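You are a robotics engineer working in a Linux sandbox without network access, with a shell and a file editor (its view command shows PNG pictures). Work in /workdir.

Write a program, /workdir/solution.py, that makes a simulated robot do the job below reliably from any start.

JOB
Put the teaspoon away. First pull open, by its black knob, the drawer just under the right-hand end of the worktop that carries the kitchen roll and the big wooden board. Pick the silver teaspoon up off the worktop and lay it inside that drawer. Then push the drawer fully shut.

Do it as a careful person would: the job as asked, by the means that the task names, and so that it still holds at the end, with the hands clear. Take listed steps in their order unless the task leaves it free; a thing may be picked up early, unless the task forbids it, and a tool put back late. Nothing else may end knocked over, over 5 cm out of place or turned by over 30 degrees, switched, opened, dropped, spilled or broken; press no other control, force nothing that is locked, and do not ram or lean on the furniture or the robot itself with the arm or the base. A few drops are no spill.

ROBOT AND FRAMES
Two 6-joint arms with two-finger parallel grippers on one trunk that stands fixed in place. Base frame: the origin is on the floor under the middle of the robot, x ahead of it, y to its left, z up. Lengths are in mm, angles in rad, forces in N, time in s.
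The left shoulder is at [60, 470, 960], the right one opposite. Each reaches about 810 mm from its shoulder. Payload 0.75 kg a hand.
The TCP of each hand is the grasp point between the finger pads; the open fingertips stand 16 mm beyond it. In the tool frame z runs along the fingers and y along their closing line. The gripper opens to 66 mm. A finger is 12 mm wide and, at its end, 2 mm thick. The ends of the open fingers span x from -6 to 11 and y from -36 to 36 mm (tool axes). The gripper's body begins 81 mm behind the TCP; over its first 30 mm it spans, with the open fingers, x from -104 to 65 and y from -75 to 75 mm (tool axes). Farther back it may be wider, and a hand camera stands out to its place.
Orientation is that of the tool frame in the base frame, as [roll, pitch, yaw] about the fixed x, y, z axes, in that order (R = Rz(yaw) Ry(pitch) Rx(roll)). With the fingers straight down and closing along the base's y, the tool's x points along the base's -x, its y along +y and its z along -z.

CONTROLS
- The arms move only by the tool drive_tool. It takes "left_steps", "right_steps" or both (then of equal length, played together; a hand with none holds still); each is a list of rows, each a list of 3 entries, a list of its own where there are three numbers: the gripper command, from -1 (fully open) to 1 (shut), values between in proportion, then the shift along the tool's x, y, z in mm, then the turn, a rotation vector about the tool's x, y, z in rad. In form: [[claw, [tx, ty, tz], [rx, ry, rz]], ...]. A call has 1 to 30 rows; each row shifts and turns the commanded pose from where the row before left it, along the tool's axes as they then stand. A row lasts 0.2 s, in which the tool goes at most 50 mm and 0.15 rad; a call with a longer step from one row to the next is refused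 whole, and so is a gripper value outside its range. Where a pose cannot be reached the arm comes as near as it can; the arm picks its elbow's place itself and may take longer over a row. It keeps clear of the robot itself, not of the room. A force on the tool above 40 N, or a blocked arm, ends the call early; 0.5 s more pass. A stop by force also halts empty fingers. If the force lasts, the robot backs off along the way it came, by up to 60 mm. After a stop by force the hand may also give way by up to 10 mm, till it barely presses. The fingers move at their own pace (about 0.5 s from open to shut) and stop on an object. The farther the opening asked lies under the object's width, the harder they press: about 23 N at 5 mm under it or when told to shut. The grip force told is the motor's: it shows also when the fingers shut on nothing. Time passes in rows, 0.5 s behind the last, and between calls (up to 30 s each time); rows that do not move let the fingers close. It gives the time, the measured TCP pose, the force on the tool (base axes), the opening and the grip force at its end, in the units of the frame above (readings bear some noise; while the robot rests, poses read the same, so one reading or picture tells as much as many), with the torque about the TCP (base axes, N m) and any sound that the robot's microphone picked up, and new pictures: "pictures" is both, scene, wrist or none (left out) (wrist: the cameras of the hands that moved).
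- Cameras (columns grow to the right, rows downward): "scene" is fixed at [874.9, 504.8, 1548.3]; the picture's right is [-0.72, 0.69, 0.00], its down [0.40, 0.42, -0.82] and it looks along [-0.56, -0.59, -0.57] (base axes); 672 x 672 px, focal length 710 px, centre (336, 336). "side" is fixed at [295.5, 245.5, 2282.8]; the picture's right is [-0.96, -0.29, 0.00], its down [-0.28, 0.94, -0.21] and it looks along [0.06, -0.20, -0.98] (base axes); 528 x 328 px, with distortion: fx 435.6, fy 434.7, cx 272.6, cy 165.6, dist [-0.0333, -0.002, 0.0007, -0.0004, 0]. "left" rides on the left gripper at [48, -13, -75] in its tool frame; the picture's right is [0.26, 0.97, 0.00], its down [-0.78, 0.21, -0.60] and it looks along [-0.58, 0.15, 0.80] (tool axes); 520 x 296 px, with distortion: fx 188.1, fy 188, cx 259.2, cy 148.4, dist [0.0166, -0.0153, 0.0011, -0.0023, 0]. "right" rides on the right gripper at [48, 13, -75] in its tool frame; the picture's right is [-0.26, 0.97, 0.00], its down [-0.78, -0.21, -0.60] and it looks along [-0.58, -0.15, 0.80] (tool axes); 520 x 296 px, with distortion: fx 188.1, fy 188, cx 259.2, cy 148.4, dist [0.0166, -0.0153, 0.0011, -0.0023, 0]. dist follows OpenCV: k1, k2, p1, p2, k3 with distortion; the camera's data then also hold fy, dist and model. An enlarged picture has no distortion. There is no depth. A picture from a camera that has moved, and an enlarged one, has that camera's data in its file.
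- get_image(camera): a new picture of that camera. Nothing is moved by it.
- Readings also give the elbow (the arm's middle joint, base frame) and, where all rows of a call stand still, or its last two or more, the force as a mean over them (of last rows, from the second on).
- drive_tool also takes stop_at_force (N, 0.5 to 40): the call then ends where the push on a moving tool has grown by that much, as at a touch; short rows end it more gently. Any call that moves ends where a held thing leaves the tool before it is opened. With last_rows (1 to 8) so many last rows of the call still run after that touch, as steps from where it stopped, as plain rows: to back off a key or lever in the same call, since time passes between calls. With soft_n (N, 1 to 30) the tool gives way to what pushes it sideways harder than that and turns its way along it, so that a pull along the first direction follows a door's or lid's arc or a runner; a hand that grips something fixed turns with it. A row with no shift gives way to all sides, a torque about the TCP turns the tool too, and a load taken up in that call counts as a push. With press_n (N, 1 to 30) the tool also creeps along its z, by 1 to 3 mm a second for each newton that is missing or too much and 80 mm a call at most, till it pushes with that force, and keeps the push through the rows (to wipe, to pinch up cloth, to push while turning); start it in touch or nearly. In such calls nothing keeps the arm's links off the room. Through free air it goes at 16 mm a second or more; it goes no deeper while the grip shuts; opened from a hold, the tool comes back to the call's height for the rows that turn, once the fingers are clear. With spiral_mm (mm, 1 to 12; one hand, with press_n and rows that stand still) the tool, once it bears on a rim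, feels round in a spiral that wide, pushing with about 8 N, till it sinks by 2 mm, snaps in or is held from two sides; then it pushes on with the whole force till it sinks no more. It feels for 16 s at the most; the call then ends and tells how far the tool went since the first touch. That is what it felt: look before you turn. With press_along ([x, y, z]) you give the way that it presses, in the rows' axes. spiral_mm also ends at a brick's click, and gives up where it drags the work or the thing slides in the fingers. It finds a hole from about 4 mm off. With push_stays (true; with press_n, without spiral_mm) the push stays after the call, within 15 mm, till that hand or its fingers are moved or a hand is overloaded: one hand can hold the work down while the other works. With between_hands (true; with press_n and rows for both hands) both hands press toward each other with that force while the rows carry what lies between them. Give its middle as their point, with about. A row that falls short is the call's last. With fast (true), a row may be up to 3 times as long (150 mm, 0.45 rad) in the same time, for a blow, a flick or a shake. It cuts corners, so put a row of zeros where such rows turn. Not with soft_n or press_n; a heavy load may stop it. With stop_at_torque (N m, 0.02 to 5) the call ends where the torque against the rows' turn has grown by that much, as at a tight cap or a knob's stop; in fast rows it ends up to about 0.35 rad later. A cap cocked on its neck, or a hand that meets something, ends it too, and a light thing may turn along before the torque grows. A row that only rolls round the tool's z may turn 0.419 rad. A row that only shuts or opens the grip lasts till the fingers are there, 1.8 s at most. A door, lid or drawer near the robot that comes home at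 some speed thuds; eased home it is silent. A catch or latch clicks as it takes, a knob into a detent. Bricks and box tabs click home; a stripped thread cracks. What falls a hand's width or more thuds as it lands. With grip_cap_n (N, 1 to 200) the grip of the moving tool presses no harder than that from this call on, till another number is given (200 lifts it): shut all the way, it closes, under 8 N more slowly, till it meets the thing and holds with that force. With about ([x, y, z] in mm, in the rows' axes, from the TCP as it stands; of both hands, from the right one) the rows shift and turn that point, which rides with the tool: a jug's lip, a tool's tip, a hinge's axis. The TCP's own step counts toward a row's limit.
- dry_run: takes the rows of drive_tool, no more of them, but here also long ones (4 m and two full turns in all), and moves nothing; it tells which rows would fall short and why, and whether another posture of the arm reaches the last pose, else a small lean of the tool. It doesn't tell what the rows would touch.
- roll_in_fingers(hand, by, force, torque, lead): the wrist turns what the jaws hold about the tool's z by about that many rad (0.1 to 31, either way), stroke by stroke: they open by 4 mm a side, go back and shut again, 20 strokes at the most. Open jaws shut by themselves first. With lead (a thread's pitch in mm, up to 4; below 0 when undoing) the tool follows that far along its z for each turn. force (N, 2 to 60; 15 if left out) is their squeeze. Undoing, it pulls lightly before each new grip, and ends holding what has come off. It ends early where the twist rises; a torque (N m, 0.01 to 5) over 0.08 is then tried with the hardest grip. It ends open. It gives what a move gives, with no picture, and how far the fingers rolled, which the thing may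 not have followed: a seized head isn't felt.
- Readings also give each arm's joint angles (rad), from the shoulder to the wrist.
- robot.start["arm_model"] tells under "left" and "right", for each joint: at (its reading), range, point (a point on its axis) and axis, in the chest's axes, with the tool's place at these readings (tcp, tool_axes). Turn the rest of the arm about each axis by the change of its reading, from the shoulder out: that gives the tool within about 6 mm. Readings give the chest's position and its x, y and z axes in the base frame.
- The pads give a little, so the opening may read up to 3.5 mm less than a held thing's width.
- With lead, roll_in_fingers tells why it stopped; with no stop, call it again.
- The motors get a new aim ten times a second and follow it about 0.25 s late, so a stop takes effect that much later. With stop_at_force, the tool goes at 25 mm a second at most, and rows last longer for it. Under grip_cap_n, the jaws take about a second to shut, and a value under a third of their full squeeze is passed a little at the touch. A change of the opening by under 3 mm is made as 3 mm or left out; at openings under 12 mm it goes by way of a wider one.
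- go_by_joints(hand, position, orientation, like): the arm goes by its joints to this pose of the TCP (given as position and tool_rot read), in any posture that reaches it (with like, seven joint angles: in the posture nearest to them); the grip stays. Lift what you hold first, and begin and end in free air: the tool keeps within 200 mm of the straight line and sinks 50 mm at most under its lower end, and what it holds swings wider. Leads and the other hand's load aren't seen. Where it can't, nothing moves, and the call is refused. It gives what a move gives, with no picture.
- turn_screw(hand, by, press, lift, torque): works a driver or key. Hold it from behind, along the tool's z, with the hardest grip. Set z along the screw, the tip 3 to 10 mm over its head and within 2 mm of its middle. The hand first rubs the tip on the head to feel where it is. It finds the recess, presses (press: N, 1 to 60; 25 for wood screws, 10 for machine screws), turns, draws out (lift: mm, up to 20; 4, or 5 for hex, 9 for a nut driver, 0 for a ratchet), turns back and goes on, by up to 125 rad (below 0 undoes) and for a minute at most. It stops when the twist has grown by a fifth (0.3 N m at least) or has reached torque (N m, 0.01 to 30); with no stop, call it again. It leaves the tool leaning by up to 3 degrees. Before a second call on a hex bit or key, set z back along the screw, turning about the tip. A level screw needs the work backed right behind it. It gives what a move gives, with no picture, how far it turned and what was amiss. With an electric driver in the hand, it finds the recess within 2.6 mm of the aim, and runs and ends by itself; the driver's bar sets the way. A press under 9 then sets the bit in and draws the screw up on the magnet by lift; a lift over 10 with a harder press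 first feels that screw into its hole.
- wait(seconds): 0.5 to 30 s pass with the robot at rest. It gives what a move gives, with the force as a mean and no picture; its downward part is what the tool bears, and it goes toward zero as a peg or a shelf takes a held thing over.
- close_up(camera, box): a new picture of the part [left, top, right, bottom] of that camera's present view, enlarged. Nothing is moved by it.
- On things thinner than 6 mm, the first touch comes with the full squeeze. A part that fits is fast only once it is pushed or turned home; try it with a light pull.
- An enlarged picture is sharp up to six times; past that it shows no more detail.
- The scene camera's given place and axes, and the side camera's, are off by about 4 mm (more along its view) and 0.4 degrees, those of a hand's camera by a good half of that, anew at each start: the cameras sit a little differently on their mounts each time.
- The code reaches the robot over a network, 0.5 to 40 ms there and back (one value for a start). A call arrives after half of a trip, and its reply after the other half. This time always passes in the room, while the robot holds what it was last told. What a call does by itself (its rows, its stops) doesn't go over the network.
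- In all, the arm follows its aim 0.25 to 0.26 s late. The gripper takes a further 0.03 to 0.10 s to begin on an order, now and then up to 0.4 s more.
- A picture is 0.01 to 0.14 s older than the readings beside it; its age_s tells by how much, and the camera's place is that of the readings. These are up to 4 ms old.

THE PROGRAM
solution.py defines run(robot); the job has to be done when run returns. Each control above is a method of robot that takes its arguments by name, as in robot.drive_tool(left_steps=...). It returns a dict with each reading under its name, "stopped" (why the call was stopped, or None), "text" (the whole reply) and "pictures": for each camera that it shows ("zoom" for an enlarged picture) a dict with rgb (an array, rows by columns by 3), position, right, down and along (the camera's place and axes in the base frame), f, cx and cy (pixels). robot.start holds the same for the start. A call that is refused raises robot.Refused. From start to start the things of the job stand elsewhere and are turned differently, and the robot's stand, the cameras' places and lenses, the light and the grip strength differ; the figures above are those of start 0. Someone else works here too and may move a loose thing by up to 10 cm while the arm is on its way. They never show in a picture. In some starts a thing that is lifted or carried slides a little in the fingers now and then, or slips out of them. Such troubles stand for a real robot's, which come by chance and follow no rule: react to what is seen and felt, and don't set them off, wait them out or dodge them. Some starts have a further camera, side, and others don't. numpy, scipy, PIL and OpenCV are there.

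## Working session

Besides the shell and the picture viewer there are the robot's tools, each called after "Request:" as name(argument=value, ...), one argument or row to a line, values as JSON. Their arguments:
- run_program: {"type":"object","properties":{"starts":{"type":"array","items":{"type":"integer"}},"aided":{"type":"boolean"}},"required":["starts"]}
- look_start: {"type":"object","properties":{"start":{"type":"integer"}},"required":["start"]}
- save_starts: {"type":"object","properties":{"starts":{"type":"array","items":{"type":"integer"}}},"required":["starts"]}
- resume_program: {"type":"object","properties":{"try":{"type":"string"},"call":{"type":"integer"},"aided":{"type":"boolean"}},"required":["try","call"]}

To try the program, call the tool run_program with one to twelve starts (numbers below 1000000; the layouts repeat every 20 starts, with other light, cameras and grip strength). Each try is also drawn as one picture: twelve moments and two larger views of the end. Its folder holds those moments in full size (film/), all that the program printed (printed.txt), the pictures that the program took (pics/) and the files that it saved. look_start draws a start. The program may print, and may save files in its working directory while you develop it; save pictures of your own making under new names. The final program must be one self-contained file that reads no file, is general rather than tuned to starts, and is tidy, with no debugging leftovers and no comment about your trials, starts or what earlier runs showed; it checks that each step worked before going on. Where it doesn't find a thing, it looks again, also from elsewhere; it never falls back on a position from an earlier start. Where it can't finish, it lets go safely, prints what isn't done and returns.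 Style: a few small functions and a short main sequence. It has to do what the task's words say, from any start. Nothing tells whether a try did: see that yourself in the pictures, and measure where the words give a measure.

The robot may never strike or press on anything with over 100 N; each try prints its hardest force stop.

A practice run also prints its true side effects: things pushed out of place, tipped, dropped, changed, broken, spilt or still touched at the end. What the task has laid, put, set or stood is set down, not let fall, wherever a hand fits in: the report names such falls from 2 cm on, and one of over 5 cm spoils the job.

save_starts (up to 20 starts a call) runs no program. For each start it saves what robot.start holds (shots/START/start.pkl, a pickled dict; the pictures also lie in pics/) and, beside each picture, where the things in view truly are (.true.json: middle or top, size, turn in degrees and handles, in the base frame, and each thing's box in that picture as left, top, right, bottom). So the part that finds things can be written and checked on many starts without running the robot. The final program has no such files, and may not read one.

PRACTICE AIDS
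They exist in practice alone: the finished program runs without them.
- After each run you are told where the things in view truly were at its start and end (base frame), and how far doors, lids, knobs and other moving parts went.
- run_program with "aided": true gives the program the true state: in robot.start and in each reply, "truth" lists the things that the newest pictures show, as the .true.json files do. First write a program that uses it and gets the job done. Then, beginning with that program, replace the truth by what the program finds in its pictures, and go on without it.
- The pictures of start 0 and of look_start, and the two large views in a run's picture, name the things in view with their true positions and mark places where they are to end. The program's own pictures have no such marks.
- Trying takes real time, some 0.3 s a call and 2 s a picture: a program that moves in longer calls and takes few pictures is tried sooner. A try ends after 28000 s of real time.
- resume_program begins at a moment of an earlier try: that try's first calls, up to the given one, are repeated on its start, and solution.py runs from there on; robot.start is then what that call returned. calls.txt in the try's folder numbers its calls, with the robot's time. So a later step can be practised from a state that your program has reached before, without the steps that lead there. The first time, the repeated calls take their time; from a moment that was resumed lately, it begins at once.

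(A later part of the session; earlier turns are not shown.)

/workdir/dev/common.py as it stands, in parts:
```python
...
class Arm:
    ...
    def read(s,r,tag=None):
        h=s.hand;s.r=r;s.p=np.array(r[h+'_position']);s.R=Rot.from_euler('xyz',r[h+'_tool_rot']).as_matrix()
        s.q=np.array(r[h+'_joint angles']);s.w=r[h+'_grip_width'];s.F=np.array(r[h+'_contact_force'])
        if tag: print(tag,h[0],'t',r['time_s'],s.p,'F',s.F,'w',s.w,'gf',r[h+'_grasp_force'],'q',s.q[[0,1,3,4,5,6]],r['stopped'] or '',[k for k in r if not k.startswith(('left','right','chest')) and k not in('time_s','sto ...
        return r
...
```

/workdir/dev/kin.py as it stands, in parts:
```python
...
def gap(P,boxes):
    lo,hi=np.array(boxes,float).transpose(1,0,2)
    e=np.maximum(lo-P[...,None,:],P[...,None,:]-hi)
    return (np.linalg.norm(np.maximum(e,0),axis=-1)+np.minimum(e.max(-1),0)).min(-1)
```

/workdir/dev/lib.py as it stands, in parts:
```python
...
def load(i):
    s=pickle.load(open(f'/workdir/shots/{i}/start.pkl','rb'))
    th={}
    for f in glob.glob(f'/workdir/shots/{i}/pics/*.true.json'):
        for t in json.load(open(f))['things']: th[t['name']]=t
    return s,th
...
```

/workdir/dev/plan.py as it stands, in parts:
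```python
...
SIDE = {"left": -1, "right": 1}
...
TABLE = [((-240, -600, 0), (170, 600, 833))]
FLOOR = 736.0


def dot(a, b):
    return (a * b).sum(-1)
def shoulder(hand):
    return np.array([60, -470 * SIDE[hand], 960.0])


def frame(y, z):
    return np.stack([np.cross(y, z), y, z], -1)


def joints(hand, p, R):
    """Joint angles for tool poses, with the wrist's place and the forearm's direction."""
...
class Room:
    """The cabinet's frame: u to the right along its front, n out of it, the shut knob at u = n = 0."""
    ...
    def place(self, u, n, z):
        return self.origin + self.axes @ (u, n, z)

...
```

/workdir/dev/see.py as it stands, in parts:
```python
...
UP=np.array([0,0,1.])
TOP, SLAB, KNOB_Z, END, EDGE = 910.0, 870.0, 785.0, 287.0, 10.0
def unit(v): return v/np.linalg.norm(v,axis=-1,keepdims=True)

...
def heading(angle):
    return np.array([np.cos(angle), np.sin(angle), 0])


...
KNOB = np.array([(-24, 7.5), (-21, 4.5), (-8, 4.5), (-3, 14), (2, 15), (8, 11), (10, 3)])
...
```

View /workdir/dev/a.png

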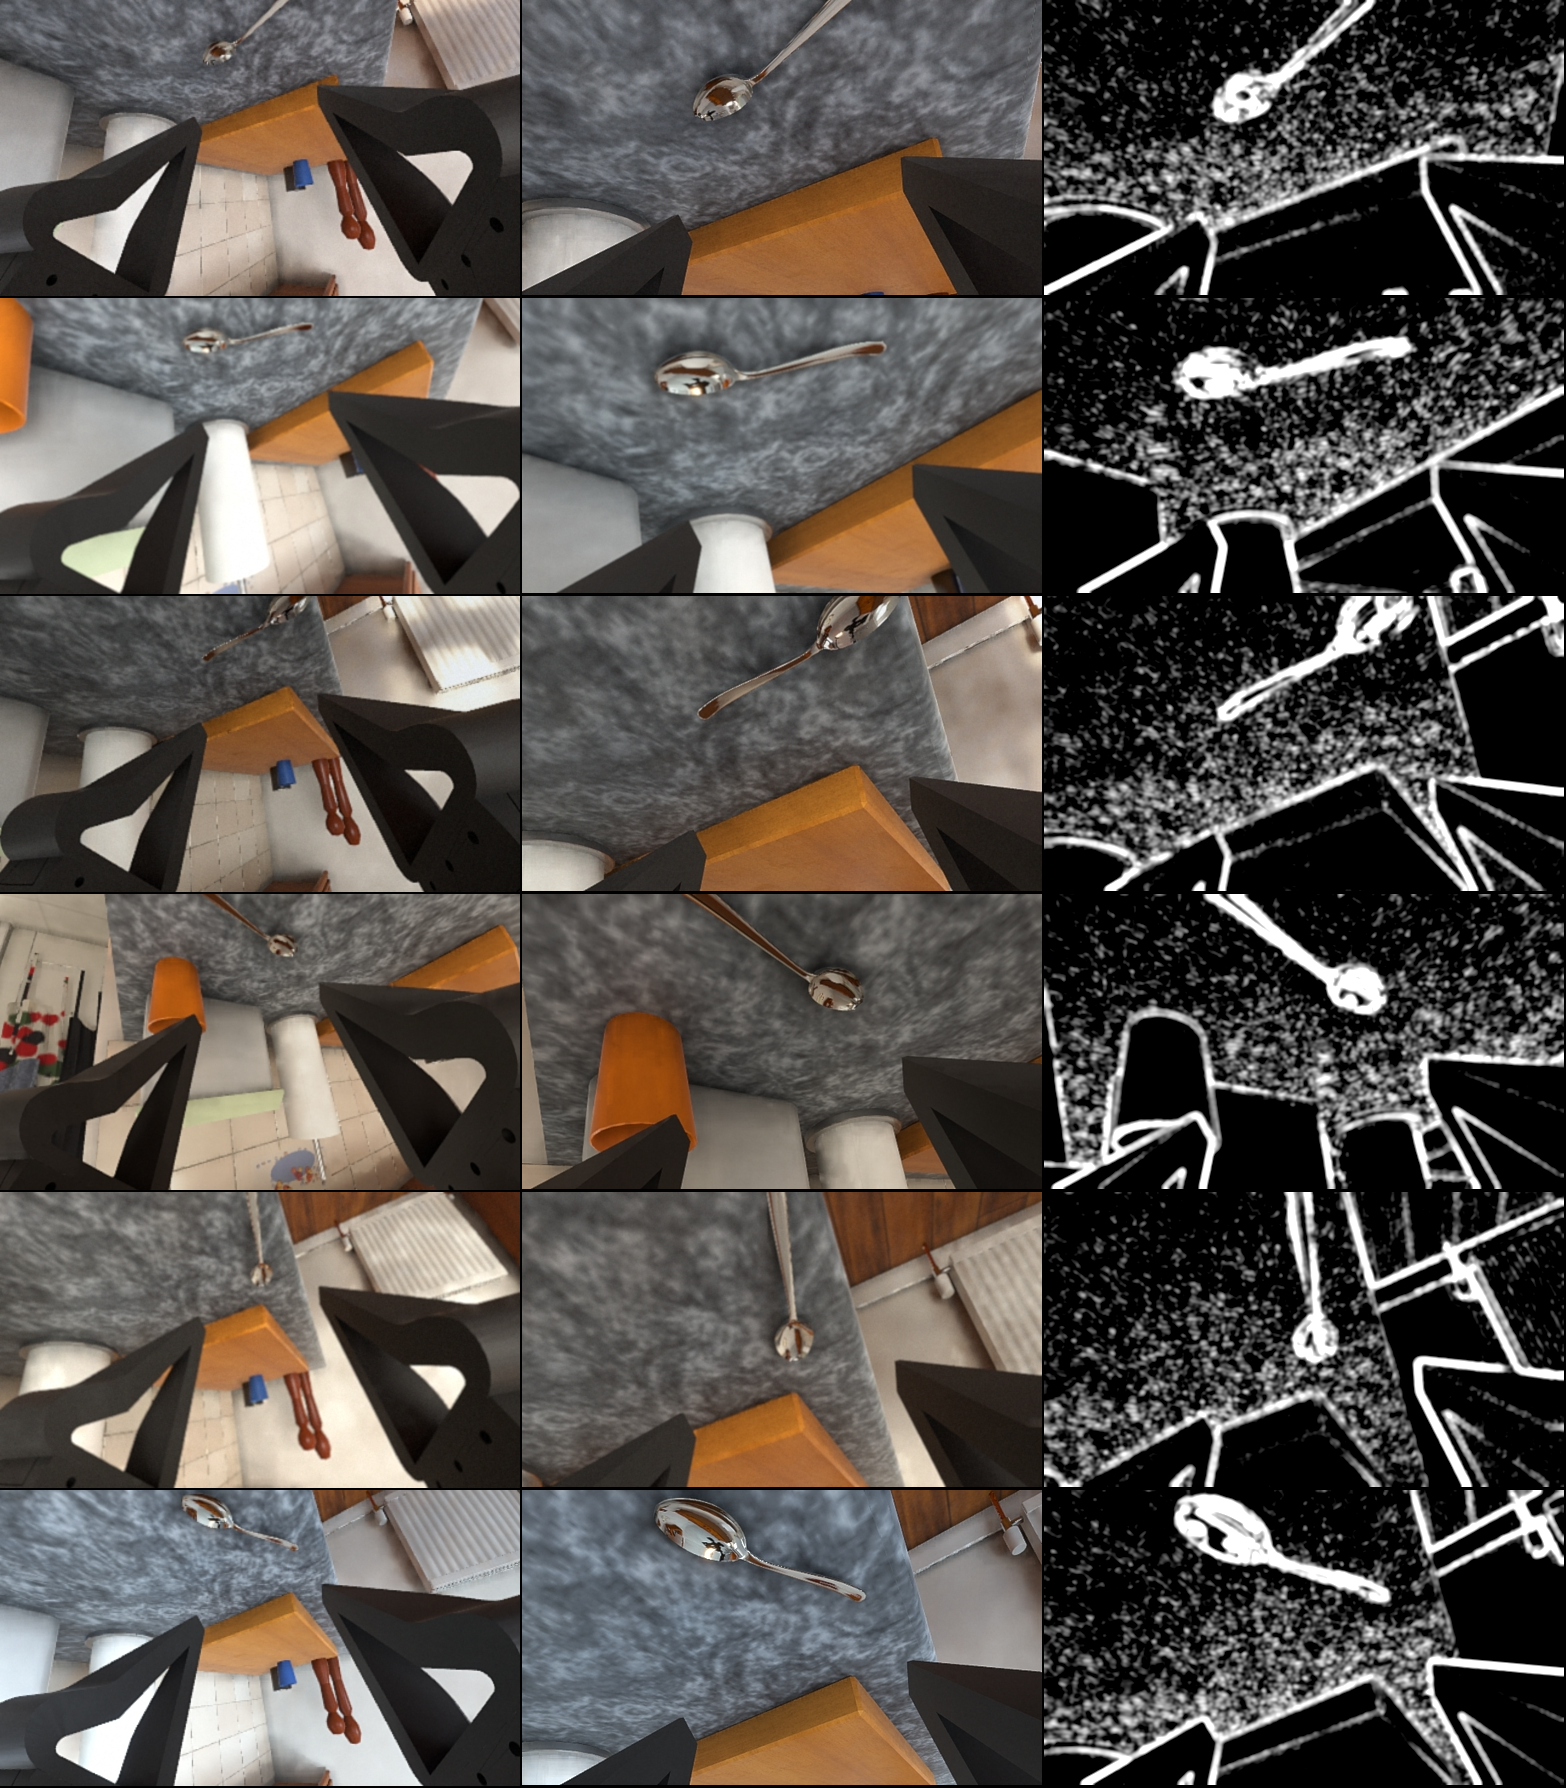

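```bash
cd /workdir/dev; cat >> plan.py <<'E'


def choices(*ranges):
    """Every combination of the given values, one column array for each range."""
    return [axis.reshape(-1, 1) for axis in np.meshgrid(*ranges)]


def knob_pose(room, hand, opening, R):
    return room.place(0, opening + 3, KNOB_Z) - R @ (0, 0, 3)


def push_pose(room, hand, opening, R):
    return room.place(130 * SIDE[hand], opening - 22, KNOB_Z) - R @ (0, 0, 16)


def way_in(room, hand, p, R):
    """A place in front of a pose at the drawer, and one high above that."""
    before = p - R @ (0, 0, 65) + 15 * room.n
    return before, before + 360 * UP - 40 * unit((before - shoulder(hand)) * (1, 1, 0))


def plan_stroke(room, goal, pose, hands=SIDE):
    """The hand and tool axes that move the drawer farthest toward goal: (hand, axes, opening reached) or None."""
    yaw, pitch = choices(np.radians(np.arange(-51, 52, 2.0)), np.radians(np.arange(3, 40, 3.0)))
    z = np.cos(pitch) * (np.sin(yaw) * room.u - np.cos(yaw) * room.n) - np.sin(pitch) * UP
    R = frame(unit(np.cross(room.n, z)), z)
    best = (-np.inf, None)
    for hand in hands:
        awkward = 50 * np.hypot(yaw + 0.6 * SIDE[hand], pitch - 0.26)[:, 0]
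        before, above = way_in(room, hand, pose(room, hand, room.opening, R), R)
        slack = np.min([room.slack(hand, before + part * (above - before), R, room.opening) for part in (0, 0.3, 0.6, 1)], 0)
        for opening in np.linspace(room.opening, goal, 12):
            slack = np.minimum(slack, room.slack(hand, pose(room, hand, opening, R), R, opening))
            merit = abs(opening - room.opening) + 12 * slack.clip(None, 20) - awkward
            at = merit.argmax()
            if opening != room.opening and slack[at] > -5 and merit[at] > best[0]:
                best = (merit[at], (hand, R[at], opening, slack[at], np.degrees([yaw[at,0],pitch[at,0]])))
    return best[1]


def widest_opening(room):
    """How far the drawer can come out before its front nears the robot's own table."""
    corner = min(room.place(side, -10, 0)[0] for side in (-245, 245))
    return min(285, (corner - TABLE[0][1][0] - 18) / -room.n[0])


def neck(middle, yaw, along):
    return middle + along * heading(yaw) + UP * np.interp(along, [-50, -10, 10], [2.5, 10, 13])


def plan_grasp(room, middle, yaw):
    """How to take the spoon: (hand, axes, place along the spoon, its direction in the tool) or None."""
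    along, lean, aside, skew, flip = choices([-25.0, -12, 0, 10], np.radians(np.arange(0, 49, 3)), np.radians(np.arange(-45, 46, 15)),
                                             np.radians(np.arange(-20, 21, 10)), [-1, 1])
    best = (-np.inf, None)
    for hand in SIDE:
        x, y, _ = middle - shoulder(hand)
        z = np.sin(lean) * heading(np.arctan2(y, x) + aside[:, 0]) - np.cos(lean) * UP
        direction = heading(yaw + skew[:, 0])
        R = frame(flip * unit(np.cross(z, direction)), z)
        p = neck(middle, yaw, along) - R @ (3, 0, 6)
        slack = np.min([room.slack(hand, p - back * z, R, room.opening) for back in (0, 40, 80)], 0)
        awkward = (lean + 2 * np.abs(R[:, 2, 1:2]) + 0.7 * np.abs(skew) + np.abs(along + 5) / 100)[:, 0]
        merit = slack.clip(None, 12) + 0.7 * slack.clip(None, 28) - 15 * awkward
        at = merit.argmax()
        if slack[at] > 0 and merit[at] > best[0]:
            best = (merit[at], (hand, R[at], along[at, 0], direction[at] @ R[at], slack[at], np.degrees([lean[at,0],aside[at,0],skew[at,0],np.arcsin(R[at,2,1]),np.arcsin(z[at]@direction[at])])))
    return best[1]
E
python3 - <<'E'
s=open('/workdir/dev/see.py').read()
s=s.replace("return np.array([np.cos(angle), np.sin(angle), 0])","return np.stack([np.cos(angle), np.sin(angle), 0 * angle], -1)")
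s=s.replace("910.0, 870.0, 785.0, 287.0, 10.0","910.0, 870.0, 785.0, 289.0, 8.0")
open('/workdir/dev/see.py','w').write(s)
E
cat > t21.py <<'E'
from lib import *
from plan import *
import lib,time
BK=pickle.load(open('beakers.pkl','rb'))
for i in range(20):
    s,th=load(i);k,n,u=lib.frame(th);room=Room(k-8*u,n);room.beaker=BK[i]+[8,0];t=time.time()
    goal=widest_opening(room);out=[]
    if i in [0,2,3,4,5,7,9,12,14,18]:
      for g,pose in((goal,knob_pose),(0,push_pose)):
        for _ in range(4):
            if abs(room.opening-g)<1:break
            r=plan_stroke(room,g,pose)
            if r is None: out.append('NONE');break
            out.append('%s->%.0f sl%.0f %s'%(r[0][0],r[2],r[3],r[4].round().astype(int)));room.opening=r[2]
        room.opening=goal
      print(i,'goal %.0f'%goal,*out,'%.1fs'%(time.time()-t),sep=' | ')
for i in range(20):
    s,th=load(i);k,n,u=lib.frame(th);room=Room(k,n);room.beaker=BK[i];room.opening=widest_opening(room);t=time.time()
    sp=th['teaspoon'];c=np.array([*sp['centre'][:2],910.]);r=plan_grasp(room,c,np.radians(sp['yaw']))
    print(i,r and (r[0],r[2],'slack %.0f'%r[4],'lean aside skew tilt pitch',r[5].round().astype(int).tolist(),joints(r[0],neck(c,np.radians(sp['yaw']),r[2]),r[1])[0].round(2).tolist()),'%.1fs'%(time.time()-t))
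E
python3 t21.py
```

```text
0 | goal 285 | r->155 sl21 [-39  18] | l->285 sl28 [35 15] | l->78 sl21 [11 27] | r->0 sl23 [-17  15] | 6.9s
2 | goal 285 | r->285 sl28 [-35  15] | r->26 sl16 [ 5 39] | r->0 sl20 [-27   9] | 5.1s
3 | goal 285 | l->285 sl21 [31 15] | l->0 sl21 [11 18] | 2.6s
4 | goal 285 | l->155 sl28 [35 15] | l->167 sl17 [23 39] | l->178 sl9 [39 33] | l->197 sl2 [47 30] | NONE | 5.7s
5 | goal 285 | l->285 sl18 [-5 24] | l->26 sl22 [ 9 24] | r->0 sl20 [-19  15] | 3.1s
7 | goal 285 | r->285 sl28 [-35  15] | r->26 sl9 [-9 39] | r->0 sl20 [-27   9] | 3.1s
9 | goal 285 | r->104 sl9 [-45  24] | l->285 sl21 [35 18] | l->78 sl20 [ 1 27] | r->0 sl20 [-27   9] | 4.2s
12 | goal 245 | r->156 sl24 [-35  15] | l->245 sl28 [35 15] | l->22 sl20 [15 27] | r->2 sl20 [-13  21] | r->0 sl20 [-13  18] | 5.9s
14 | goal 285 | r->207 sl23 [-35  15] | l->285 sl28 [35 15] | l->78 sl23 [17 24] | r->0 sl21 [-9 21] | 5.7s
18 | goal 285 | r->285 sl20 [-17  27] | l->130 sl22 [23 24] | r->24 sl20 [ 1 36] | r->0 sl21 [-19  15] | 5.9s
0 ('right', np.float64(-12.0), 'slack 35', 'lean aside skew tilt pitch', [15, -15, 0, -1, 15], [0.54, 0.79, 0.83, -0.08, 1.27, -2.8]) 1.7s
1 ('right', np.float64(0.0), 'slack 29', 'lean aside skew tilt pitch', [30, 30, -10, -2, -30], [0.41, 0.87, 0.74, 0.33, 1.11, -0.75]) 1.8s
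2 ('right', np.float64(0.0), 'slack 39', 'lean aside skew tilt pitch', [24, -45, 10, -3, -24], [0.08, 0.8, 0.84, -0.34, 1.24, -2.07]) 1.9s
3 ('right', np.float64(-25.0), 'slack 8', 'lean aside skew tilt pitch', [27, -45, 0, -3, 27], [0.59, 0.78, 0.91, -0.4, 1.19, 0.93]) 1.8s
4 None 1.6s
5 ('right', np.float64(0.0), 'slack 31', 'lean aside skew tilt pitch', [24, 45, -20, -5, -23], [0.35, 0.81, 0.82, 0.34, 1.25, -1.19]) 1.7s
6 ('right', np.float64(0.0), 'slack 28', 'lean aside skew tilt pitch', [42, -45, 10, 0, -42], [0.77, 0.95, 0.68, -0.65, 1.13, -2.03]) 1.7s
7 ('right', np.float64(0.0), 'slack 40', 'lean aside skew tilt pitch', [33, -30, 0, 0, -33], [0.44, 0.87, 0.77, -0.37, 1.05, -2.41]) 1.7s
8 ('right', np.float64(0.0), 'slack 32', 'lean aside skew tilt pitch', [0, -45, 0, 0, 0], [0.48, 0.65, 1.05, 0.0, 1.44, -1.51]) 1.8s
9 ('right', np.float64(0.0), 'slack 28', 'lean aside skew tilt pitch', [36, 15, 0, -5, -36], [0.5, 0.94, 0.65, 0.22, 0.96, 2.9]) 1.7s
10 ('right', np.float64(0.0), 'slack 28', 'lean aside skew tilt pitch', [9, 15, 0, -8, -5], [0.52, 0.73, 0.92, 0.04, 1.34, -1.32]) 1.7s
11 ('right', np.float64(0.0), 'slack 28', 'lean aside skew tilt pitch', [9, -30, -20, 0, -9], [0.45, 0.7, 0.97, -0.08, 1.33, -2.59]) 1.7s
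12 ('right', np.float64(0.0), 'slack 28', 'lean aside skew tilt pitch', [24, -45, 20, 0, 24], [0.54, 0.85, 0.75, -0.33, 1.28, -2.22]) 1.9s
13 ('right', np.float64(0.0), 'slack 32', 'lean aside skew tilt pitch', [30, 30, -20, -12, -28], [0.23, 0.86, 0.76, 0.33, 1.1, -1.14]) 2.2s
14 ('right', np.float64(0.0), 'slack 33', 'lean aside skew tilt pitch', [30, 45, -10, -3, -30], [0.2, 0.86, 0.77, 0.44, 1.21, -1.1]) 2.2s
15 ('right', np.float64(0.0), 'slack 34', 'lean aside skew tilt pitch', [27, -45, 20, -2, -27], [0.59, 0.85, 0.76, -0.38, 1.25, -2.11]) 2.4s
16 ('right', np.float64(0.0), 'slack 34', 'lean aside skew tilt pitch', [6, 30, 0, 4, -5], [0.5, 0.69, 0.99, 0.06, 1.37, 1.89]) 2.4s
17 ('right', np.float64(-25.0), 'slack 15', 'lean aside skew tilt pitch', [33, -45, 20, 8, 32], [0.54, 0.91, 0.7, -0.49, 1.22, -2.35]) 2.1s
18 ('right', np.float64(10.0), 'slack 27', 'lean aside skew tilt pitch', [6, -45, 20, -6, -2], [-0.0, 0.67, 1.01, -0.08, 1.38, -0.99]) 2.2s
19 ('right', np.float64(-25.0), 'slack 29', 'lean aside skew tilt pitch', [21, -15, 0, 3, 21], [0.66, 0.89, 0.68, -0.11, 1.22, -2.95]) 2.1s
```

```bash
cd /workdir/dev; python3 - <<'E'
s=open('plan.py').read()
i=s.index('def choices')
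s=s[:i]+'''def choices(*ranges):
    """Every combination of the given values, one column array for each range."""
    return [axis.reshape(-1, 1) for axis in np.meshgrid(*ranges)]


def between(start, end, count):
    """Evenly spaced poses on the straight way from start to end, the end included."""
    (p, R), (end_p, end_R) = start, end
    turn = Rotation.from_matrix(R.T @ end_R).as_rotvec()
    return [(p + part * (end_p - p), R @ Rotation.from_rotvec(part * turn).as_matrix()) for part in np.arange(1, count + 1) / count]


def on_knob(room, hand, opening, R):
    return room.place(0, opening, KNOB_Z) - R @ KNOB_IN_HAND


def on_panel(room, hand, opening, R):
    return room.place(130 * SIDE[hand], opening + KNOB[0, 0], KNOB_Z) - R @ (0, 0, 18)


def way_in(room, hand, p, R):
    """A place in front of a pose at the drawer, and one high above that."""
    before = p - R @ (0, 0, 55) + 20 * room.n
    return before, before + 360 * UP - 40 * unit((before - shoulder(hand)) * (1, 1, 0))


def plan_stroke(room, goal, contact, hands):
    """The hand and tool axes that move the drawer farthest toward goal: (hand, axes, opening reached), or None."""
    yaw, pitch = choices(np.radians(np.arange(-51, 52, 3.0)), np.radians(np.arange(3, 40, 3.0)))
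    z = np.cos(pitch) * (np.sin(yaw) * room.u - np.cos(yaw) * room.n) - np.sin(pitch) * UP
    R = frame(unit(np.cross(room.n, z)), z)
    best = (-np.inf, None)
    for hand in hands:
        awkward = 50 * np.hypot(yaw + 0.6 * SIDE[hand], pitch - 0.26)[:, 0]
        slack = np.inf
        for opening in np.linspace(room.opening, goal, 10):
            p = contact(room, hand, opening, R)
            before, above = way_in(room, hand, p, R)
            way = np.min([room.slack(hand, before + part * (above - before), R, opening) for part in (0, 0.4, 1)], 0)
            slack = np.minimum(slack, room.slack(hand, p, R, opening))
            if opening == room.opening:
                slack = np.minimum(slack, way)
            elif opening == goal or abs(opening - goal) > 55:
                least = np.minimum(slack, way)
                merit = abs(opening - room.opening) + 12 * least.clip(None, 20) - awkward
                at = merit.argmax()
                if least[at] > -5 and merit[at] > best[0]:
                    best = (merit[at], (hand, R[at], opening))
                    NOTE['stroke'] = '%s %.0f->%.0f slack %.0f %s' % (hand, room.opening, opening, least[at], np.degrees([yaw[at, 0], pitch[at, 0]]).round())  #D
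    return best[1]


def widest_opening(room):
    """How far the drawer can come out before its front nears the robot's own table."""
    corner = min(room.place(side, -10, 0)[0] for side in (-245, 245))
    return min(285, (corner - TABLE[0][1][0] - 18) / -room.n[0])


def on_handle(middle, yaw, along):
    return middle + along * heading(yaw) + UP * np.interp(along, [-50, -10, 10], [2.5, 10, 13])


def plan_grasp(room, middle, yaw):
    """How to take the spoon: (hand, tool axes, place along the spoon, the spoon's direction in the tool), or None."""
    along, lean, aside, skew, flip = choices([-25.0, -12, 0, 10], np.radians(np.arange(0, 49, 3)), np.radians(np.arange(-45, 46, 15)),
                                             np.radians(np.arange(-20, 21, 10)), [-1, 1])
    best = (-np.inf, None)
    for hand in SIDE:
        x, y, _ = middle - shoulder(hand)
        z = np.sin(lean) * heading(np.arctan2(y, x) + aside[:, 0]) - np.cos(lean) * UP
        direction = heading(yaw + skew[:, 0])
        R = frame(flip * unit(np.cross(z, direction)), z)
        p = on_handle(middle, yaw, along) - R @ SPOON_IN_HAND
        slack = np.min([room.slack(hand, p - back * z, R, room.opening) for back in (0, 40, 80)], 0)
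        awkward = (lean + 2 * np.abs(R[:, 2, 1:2]) + 0.7 * np.abs(skew) + np.abs(along + 5) / 100)[:, 0]
        merit = slack.clip(None, 12) + 0.7 * slack.clip(None, 28) - 15 * awkward
        at = merit.argmax()
        if slack[at] > 0 and merit[at] > best[0]:
            best = (merit[at], (hand, R[at], along[at, 0], direction[at] @ R[at]))
            NOTE['grasp'] = '%s along %.0f slack %.0f lean,aside,skew,tilt,pitch %s' % (hand, along[at, 0], slack[at], np.degrees([lean[at, 0], aside[at, 0], skew[at, 0], np.arcsin(R[at, 2, 1]), np.arcsin(z[at] @ direction[at])]).round())  #D
    return best[1]


def plan_laying(room, hand, direction):
    """A pose in the open drawer with the held spoon level and the gripper in the middle of the gap."""
    across, turn, flip = choices(np.arange(-60, 141, 20.0), np.radians(np.r_[-15:16:5, 165:196:5]), [-1, 1])
    level = np.cos(turn) * room.u + np.sin(turn) * room.n
    y = flip * np.cross(UP, level)
    R = frame(y, level) @ frame(np.array([0, 1.0, 0]), direction).T
    p = room.place(0, (EDGE + room.opening - 32) / 2, FLOOR + 10) + across * room.u - R @ SPOON_IN_HAND
    slack = np.min([room.slack(hand, p + rise * UP, R, room.opening) for rise in (0, 50, 100, 150, 220)], 0)
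    merit = np.where(R[:, 2, 2] < 0, slack.clip(None, 30) - np.abs(across[:, 0] - 80) / 20 - 5 * np.abs(np.sin(turn[:, 0])), -np.inf)
    at = merit.argmax()
    NOTE['lay'] = 'u %.0f turn %.0f slack %.0f' % (across[at, 0], np.degrees(turn[at, 0]), slack[at])  #D
    return p[at], R[at]


def plan_carry(room, hand, start, end):
    """The lowest clear way from over the worktop to over the drawer, as a list of poses to pass."""
    best = (-np.inf, None)
    for height, inward, turned in np.hstack(choices(TOP + np.array([50, 80, 120, 170]), [0, 40, 80], [0, 0.5, 1])):
        lifted = np.r_[start[0][:2], height] - inward * unit((start[0] - shoulder(hand)) * (1, 1, 0))
        over = np.r_[end[0][:2], height]
        halfway = [start] + between(start, end, 2)
        way = [(lifted, start[1]), (over, halfway[int(2 * turned)][1]), (over, end[1])]
        p, R = map(np.array, zip(*[pose for a, b in zip([start] + way, way) for pose in between(a, b, 10)]))
        slack = room.slack(hand, p, R, room.opening).min()
        merit = min(slack, 22) - (height - TOP) / 20 - inward / 40 + turned
        if merit > best[0]:  #D
            NOTE['carry'] = 'h %.0f in %.0f turned %.1f slack %.0f' % (height - TOP, inward, turned, slack)  #D
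        best = max(best, (merit, way), key=lambda found: found[0])
    return best[1]
'''
s=s.replace("FLOOR = 736.0\n","FLOOR = 736.0\nKNOB_IN_HAND, SPOON_IN_HAND = np.array([0, 0, 4.0]), np.array([3, 0, 6.0])\nNOTE = {}  #D\n")
open('plan.py','w').write(s)
E
cat > t21.py <<'E'
from lib import *
from plan import *
import lib,time
BK=pickle.load(open('beakers.pkl','rb'))
for i in [0,2,3,5,7,9,12,14,18]:
    s,th=load(i);k,n,u=lib.frame(th);room=Room(k-8*u,n);room.beaker=BK[i]+[8,0];t=time.time()
    goal=widest_opening(room);out=[]
    for g,pose in((goal,on_knob),(0,on_panel)):
        for _ in range(4):
            if abs(room.opening-g)<1:break
            r=plan_stroke(room,g,pose,SIDE)
            if r is None: out.append('NONE');break
            out.append(NOTE['stroke']);room.opening=r[2]
        room.opening=goal
    print(i,*out,'%.1fs'%(time.time()-t),sep=' | ')
for i in range(20):
    s,th=load(i);k,n,u=lib.frame(th);room=Room(k,n);room.beaker=BK[i];room.opening=widest_opening(room);t=time.time()
    sp=th['teaspoon'];c=np.array([*sp['centre'][:2],910.]);yaw=np.radians(sp['yaw']);r=plan_grasp(room,c,yaw)
    if not r: continue
    h,R,along,d=r;end=plan_laying(room,h,d);p=on_handle(c,yaw,along)-R@SPOON_IN_HAND
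    plan_carry(room,h,(p-25*R[:,2],R),end)
    print(i,NOTE['lay'],NOTE['carry'],joints(h,*end)[0].round(2),'%.1fs'%(time.time()-t),sep=' | ')
E
python3 t21.py
```

```text
0 | right 0->158 slack 19 [-39.  18.] | left 158->285 slack 29 [33. 15.] | left 285->95 slack 22 [18. 21.] | right 95->0 slack 20 [-15.  15.] | 9.8s
2 | right 0->285 slack 20 [-21.  21.] | right 285->63 slack 18 [ 6. 39.] | right 63->0 slack 20 [-27.   9.] | 7.6s
3 | left 0->285 slack 20 [30. 15.] | left 285->0 slack 25 [ 9. 18.] | 4.7s
5 | left 0->222 slack 16 [-6. 24.] | left 222->285 slack 29 [33. 15.] | left 285->63 slack 21 [24. 18.] | right 63->0 slack 22 [-9. 18.] | 9.8s
7 | right 0->285 slack 17 [-27.  21.] | right 285->63 slack 12 [-9. 39.] | right 63->0 slack 20 [-27.   9.] | 7.6s
9 | right 0->95 slack 8 [-45.  21.] | left 95->285 slack 23 [30. 18.] | left 285->95 slack 21 [12. 24.] | right 95->0 slack 20 [-27.   9.] | 9.4s
12 | right 0->136 slack 17 [-27.  21.] | left 136->245 slack 22 [33. 15.] | left 245->82 slack 22 [24. 15.] | right 82->0 slack 17 [-6. 21.] | 9.5s
14 | right 0->190 slack 17 [-27.  21.] | left 190->285 slack 29 [33. 15.] | left 285->63 slack 22 [ 6. 24.] | right 63->0 slack 22 [-9. 18.] | 9.4s
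18 | right 0->222 slack 21 [-18.  24.] | left 222->285 slack 29 [33. 15.] | left 285->127 slack 21 [18. 18.] | right 127->0 slack 20 [-6. 21.] | 9.3s
0 | u 60 turn 170 slack 34 | h 50 in 0 turned 0.0 slack -26 | [0.77 0.84 1.34 0.08 0.71 2.9 ] | 2.4s
1 | u 80 turn -5 slack 31 | h 50 in 0 turned 1.0 slack 31 | [ 0.77  0.72  1.68  0.23  0.23 -0.31] | 2.4s
2 | u 80 turn 180 slack 47 | h 50 in 0 turned 1.0 slack 40 | [ 0.4   0.89  1.27 -0.16  1.37 -0.33] | 2.2s
3 | u 80 turn 180 slack 47 | h 80 in 0 turned 1.0 slack 17 | [ 0.99  0.88  1.31 -0.19  0.5   0.34] | 2.2s
5 | u 80 turn 0 slack 47 | h 50 in 0 turned 1.0 slack 34 | [ 0.9   0.75  1.57 -0.11  0.42  0.2 ] | 2.5s
6 | u 0 turn 10 slack 33 | h 50 in 0 turned 1.0 slack 30 | [ 0.94  0.9   1.41 -1.07  0.25 -1.84] | 2.5s
7 | u 20 turn -5 slack 31 | h 50 in 0 turned 0.0 slack 0 | [0.55 0.76 1.64 0.74 0.26 2.14] | 2.5s
8 | u 100 turn 180 slack 47 | h 50 in 0 turned 1.0 slack 41 | [0.88 0.89 1.2  0.   1.05 0.1 ] | 2.3s
9 | u 0 turn -10 slack 34 | h 50 in 0 turned 1.0 slack 35 | [0.75 1.06 1.01 0.27 0.48 2.73] | 2.3s
10 | u 80 turn 0 slack 44 | h 50 in 0 turned 1.0 slack 43 | [ 0.88  0.9   1.18 -0.01  0.98  0.1 ] | 2.4s
11 | u 60 turn -10 slack 37 | h 50 in 0 turned 0.0 slack -21 | [0.78 0.9  1.21 0.04 0.89 2.94] | 2.1s
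12 | u 120 turn 0 slack 24 | h 50 in 0 turned 0.5 slack 29 | [0.84 0.97 1.12 0.02 1.47 0.05] | 2.5s
13 | u 80 turn 0 slack 47 | h 50 in 0 turned 1.0 slack 34 | [ 0.9   0.73  1.63 -0.18  0.3   0.28] | 2.5s
14 | u 60 turn -15 slack 31 | h 50 in 0 turned 1.0 slack 31 | [ 0.73  0.66  1.81  0.73  0.23 -1.  ] | 2.4s
15 | u 120 turn 180 slack 33 | h 50 in 0 turned 0.5 slack 32 | [0.79 1.01 1.05 0.   1.55 0.  ] | 2.6s
16 | u 80 turn 180 slack 24 | h 50 in 0 turned 1.0 slack 54 | [0.84 0.84 1.31 0.   1.07 0.05] | 2.6s
17 | u 20 turn 185 slack 32 | h 50 in 0 turned 1.0 slack 27 | [ 0.91  0.86  1.4  -0.34  0.35 -2.64] | 2.5s
18 | u 80 turn 180 slack 47 | h 50 in 0 turned 1.0 slack 34 | [ 0.68  0.68  1.64 -0.    0.85 -0.1 ] | 2.5s
19 | u 40 turn 185 slack 33 | h 50 in 0 turned 1.0 slack 25 | [ 0.9   0.86  1.32 -0.13  0.61 -2.85] | 2.6s
```

```bash
cd /workdir/dev; cat > t22.py <<'E'
from lib import *
from plan import *
import lib
for i,h,yw,pt,sv in [(0,'right',-36,15,0),(0,'right',-36,15,150),(2,'right',-36,15,0),(2,'right',-36,15,285),(12,'right',-36,15,0),(5,'right',-36,15,0),(5,'left',-6,24,0),(5,'left',6,24,0),(3,'left',30,15,0),(0,'left',33,15,285)]:
    s,th=load(i);k,n,u=lib.frame(th);room=Room(k-8*u,n)
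    yaw,pitch=np.radians([yw,pt]);z=np.cos(pitch)*(np.sin(yaw)*u-np.cos(yaw)*n)-np.sin(pitch)*UP;R=frame(unit(np.cross(n,z)),z)
    p=on_knob(room,h,sv,R);b,a=way_in(room,h,p,R)
    print(i,h,yw,pt,sv,*['%s d%.0f sl%.0f'%(joints(h,x,R)[0][1:].round(2),np.linalg.norm(joints(h,x,R)[1]),room.slack(h,x,R,sv)) for x in (p,b,(a+b)/2,a)])
E
python3 t22.py
```

```text
0 right -36 15 0 [ 1.11  1.19 -1.76  0.98  0.37] d532 sl25 [ 1.01  1.36 -1.7   1.08  0.43] d507 sl71 [ 0.58  1.5  -1.54  1.08  0.1 ] d481 sl97 [ 0.34  1.26 -1.3   1.16 -0.42] d522 sl123
0 right -36 15 150 [ 1.21  0.97 -1.51  1.19  0.22] d561 sl4 [ 1.16  1.03 -1.45  1.29  0.23] d554 sl25 [ 0.74  1.21 -1.38  1.34 -0.01] d530 sl111 [ 0.55  0.93 -1.3   1.46 -0.47] d565 sl58
2 right -36 15 0 [ 0.88  1.8  -2.5   0.91  0.95] d422 sl25 [ 0.77  2.03 -2.41  1.04  0.99] d369 sl71 [ 0.2   2.15 -2.11  0.75  0.54] d341 sl104 [-0.14  1.89 -1.37  0.65 -0.39] d402 sl202
2 right -36 15 285 [ 0.85  1.88 -1.76  1.2   0.81] d404 sl25 [ 0.8   1.91 -1.59  1.28  0.79] d396 sl-5 [ 0.28  2.03 -1.45  1.31  0.36] d370 sl115 [-0.04  1.77 -1.33  1.44 -0.2 ] d427 sl265
12 right -36 15 0 [ 1.    1.46 -1.76  1.08  0.53] d490 sl25 [ 0.93  1.56 -1.65  1.18  0.55] d472 sl70 [ 0.48  1.68 -1.51  1.18  0.2 ] d446 sl96 [ 0.22  1.45 -1.33  1.28 -0.32] d491 sl169
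5 right -36 15 0 [ 1.13  1.16 -1.68  1.05  0.34] d538 sl25 [ 1.05  1.29 -1.61  1.15  0.38] d518 sl70 [ 0.61  1.44 -1.48  1.17  0.07] d493 sl95 [ 0.39  1.19 -1.3   1.27 -0.42] d533 sl107
5 left -6 24 0 [ 1.18  0.92 -2.08  0.21 -1.23] d567 sl16 [ 0.91  1.42 -2.59  0.39 -0.68] d495 sl95 [ 0.5   1.49 -1.55  0.2  -1.75] d483 sl21 [ 0.32  1.17 -0.4   0.55 -2.95] d536 sl39
5 left 6 24 0 [1.17 0.94 2.57 0.14 0.79] d565 sl-4 [0.9  1.44 2.91 0.36 0.44] d492 sl58 [0.49 1.51 1.71 0.08 1.65] d480 sl-26 [ 0.31  1.19  0.18  0.5  -3.08] d533 sl-13
3 left 30 15 0 [1.17 1.07 1.92 0.77 2.02] d549 sl22 [0.97 1.45 2.   0.9  1.81] d490 sl82 [0.53 1.59 1.73 0.81 2.21] d464 sl121 [0.28 1.36 1.28 0.86 2.86] d506 sl75
0 left 33 15 285 [0.81 2.02 2.26 1.1  1.44] d372 sl29 [0.72 2.24 2.16 1.2  1.35] d317 sl65 [0.06 2.35 1.86 0.97 1.91] d288 sl139 [-0.31  2.06  1.37  0.97  2.73] d362 sl128
```

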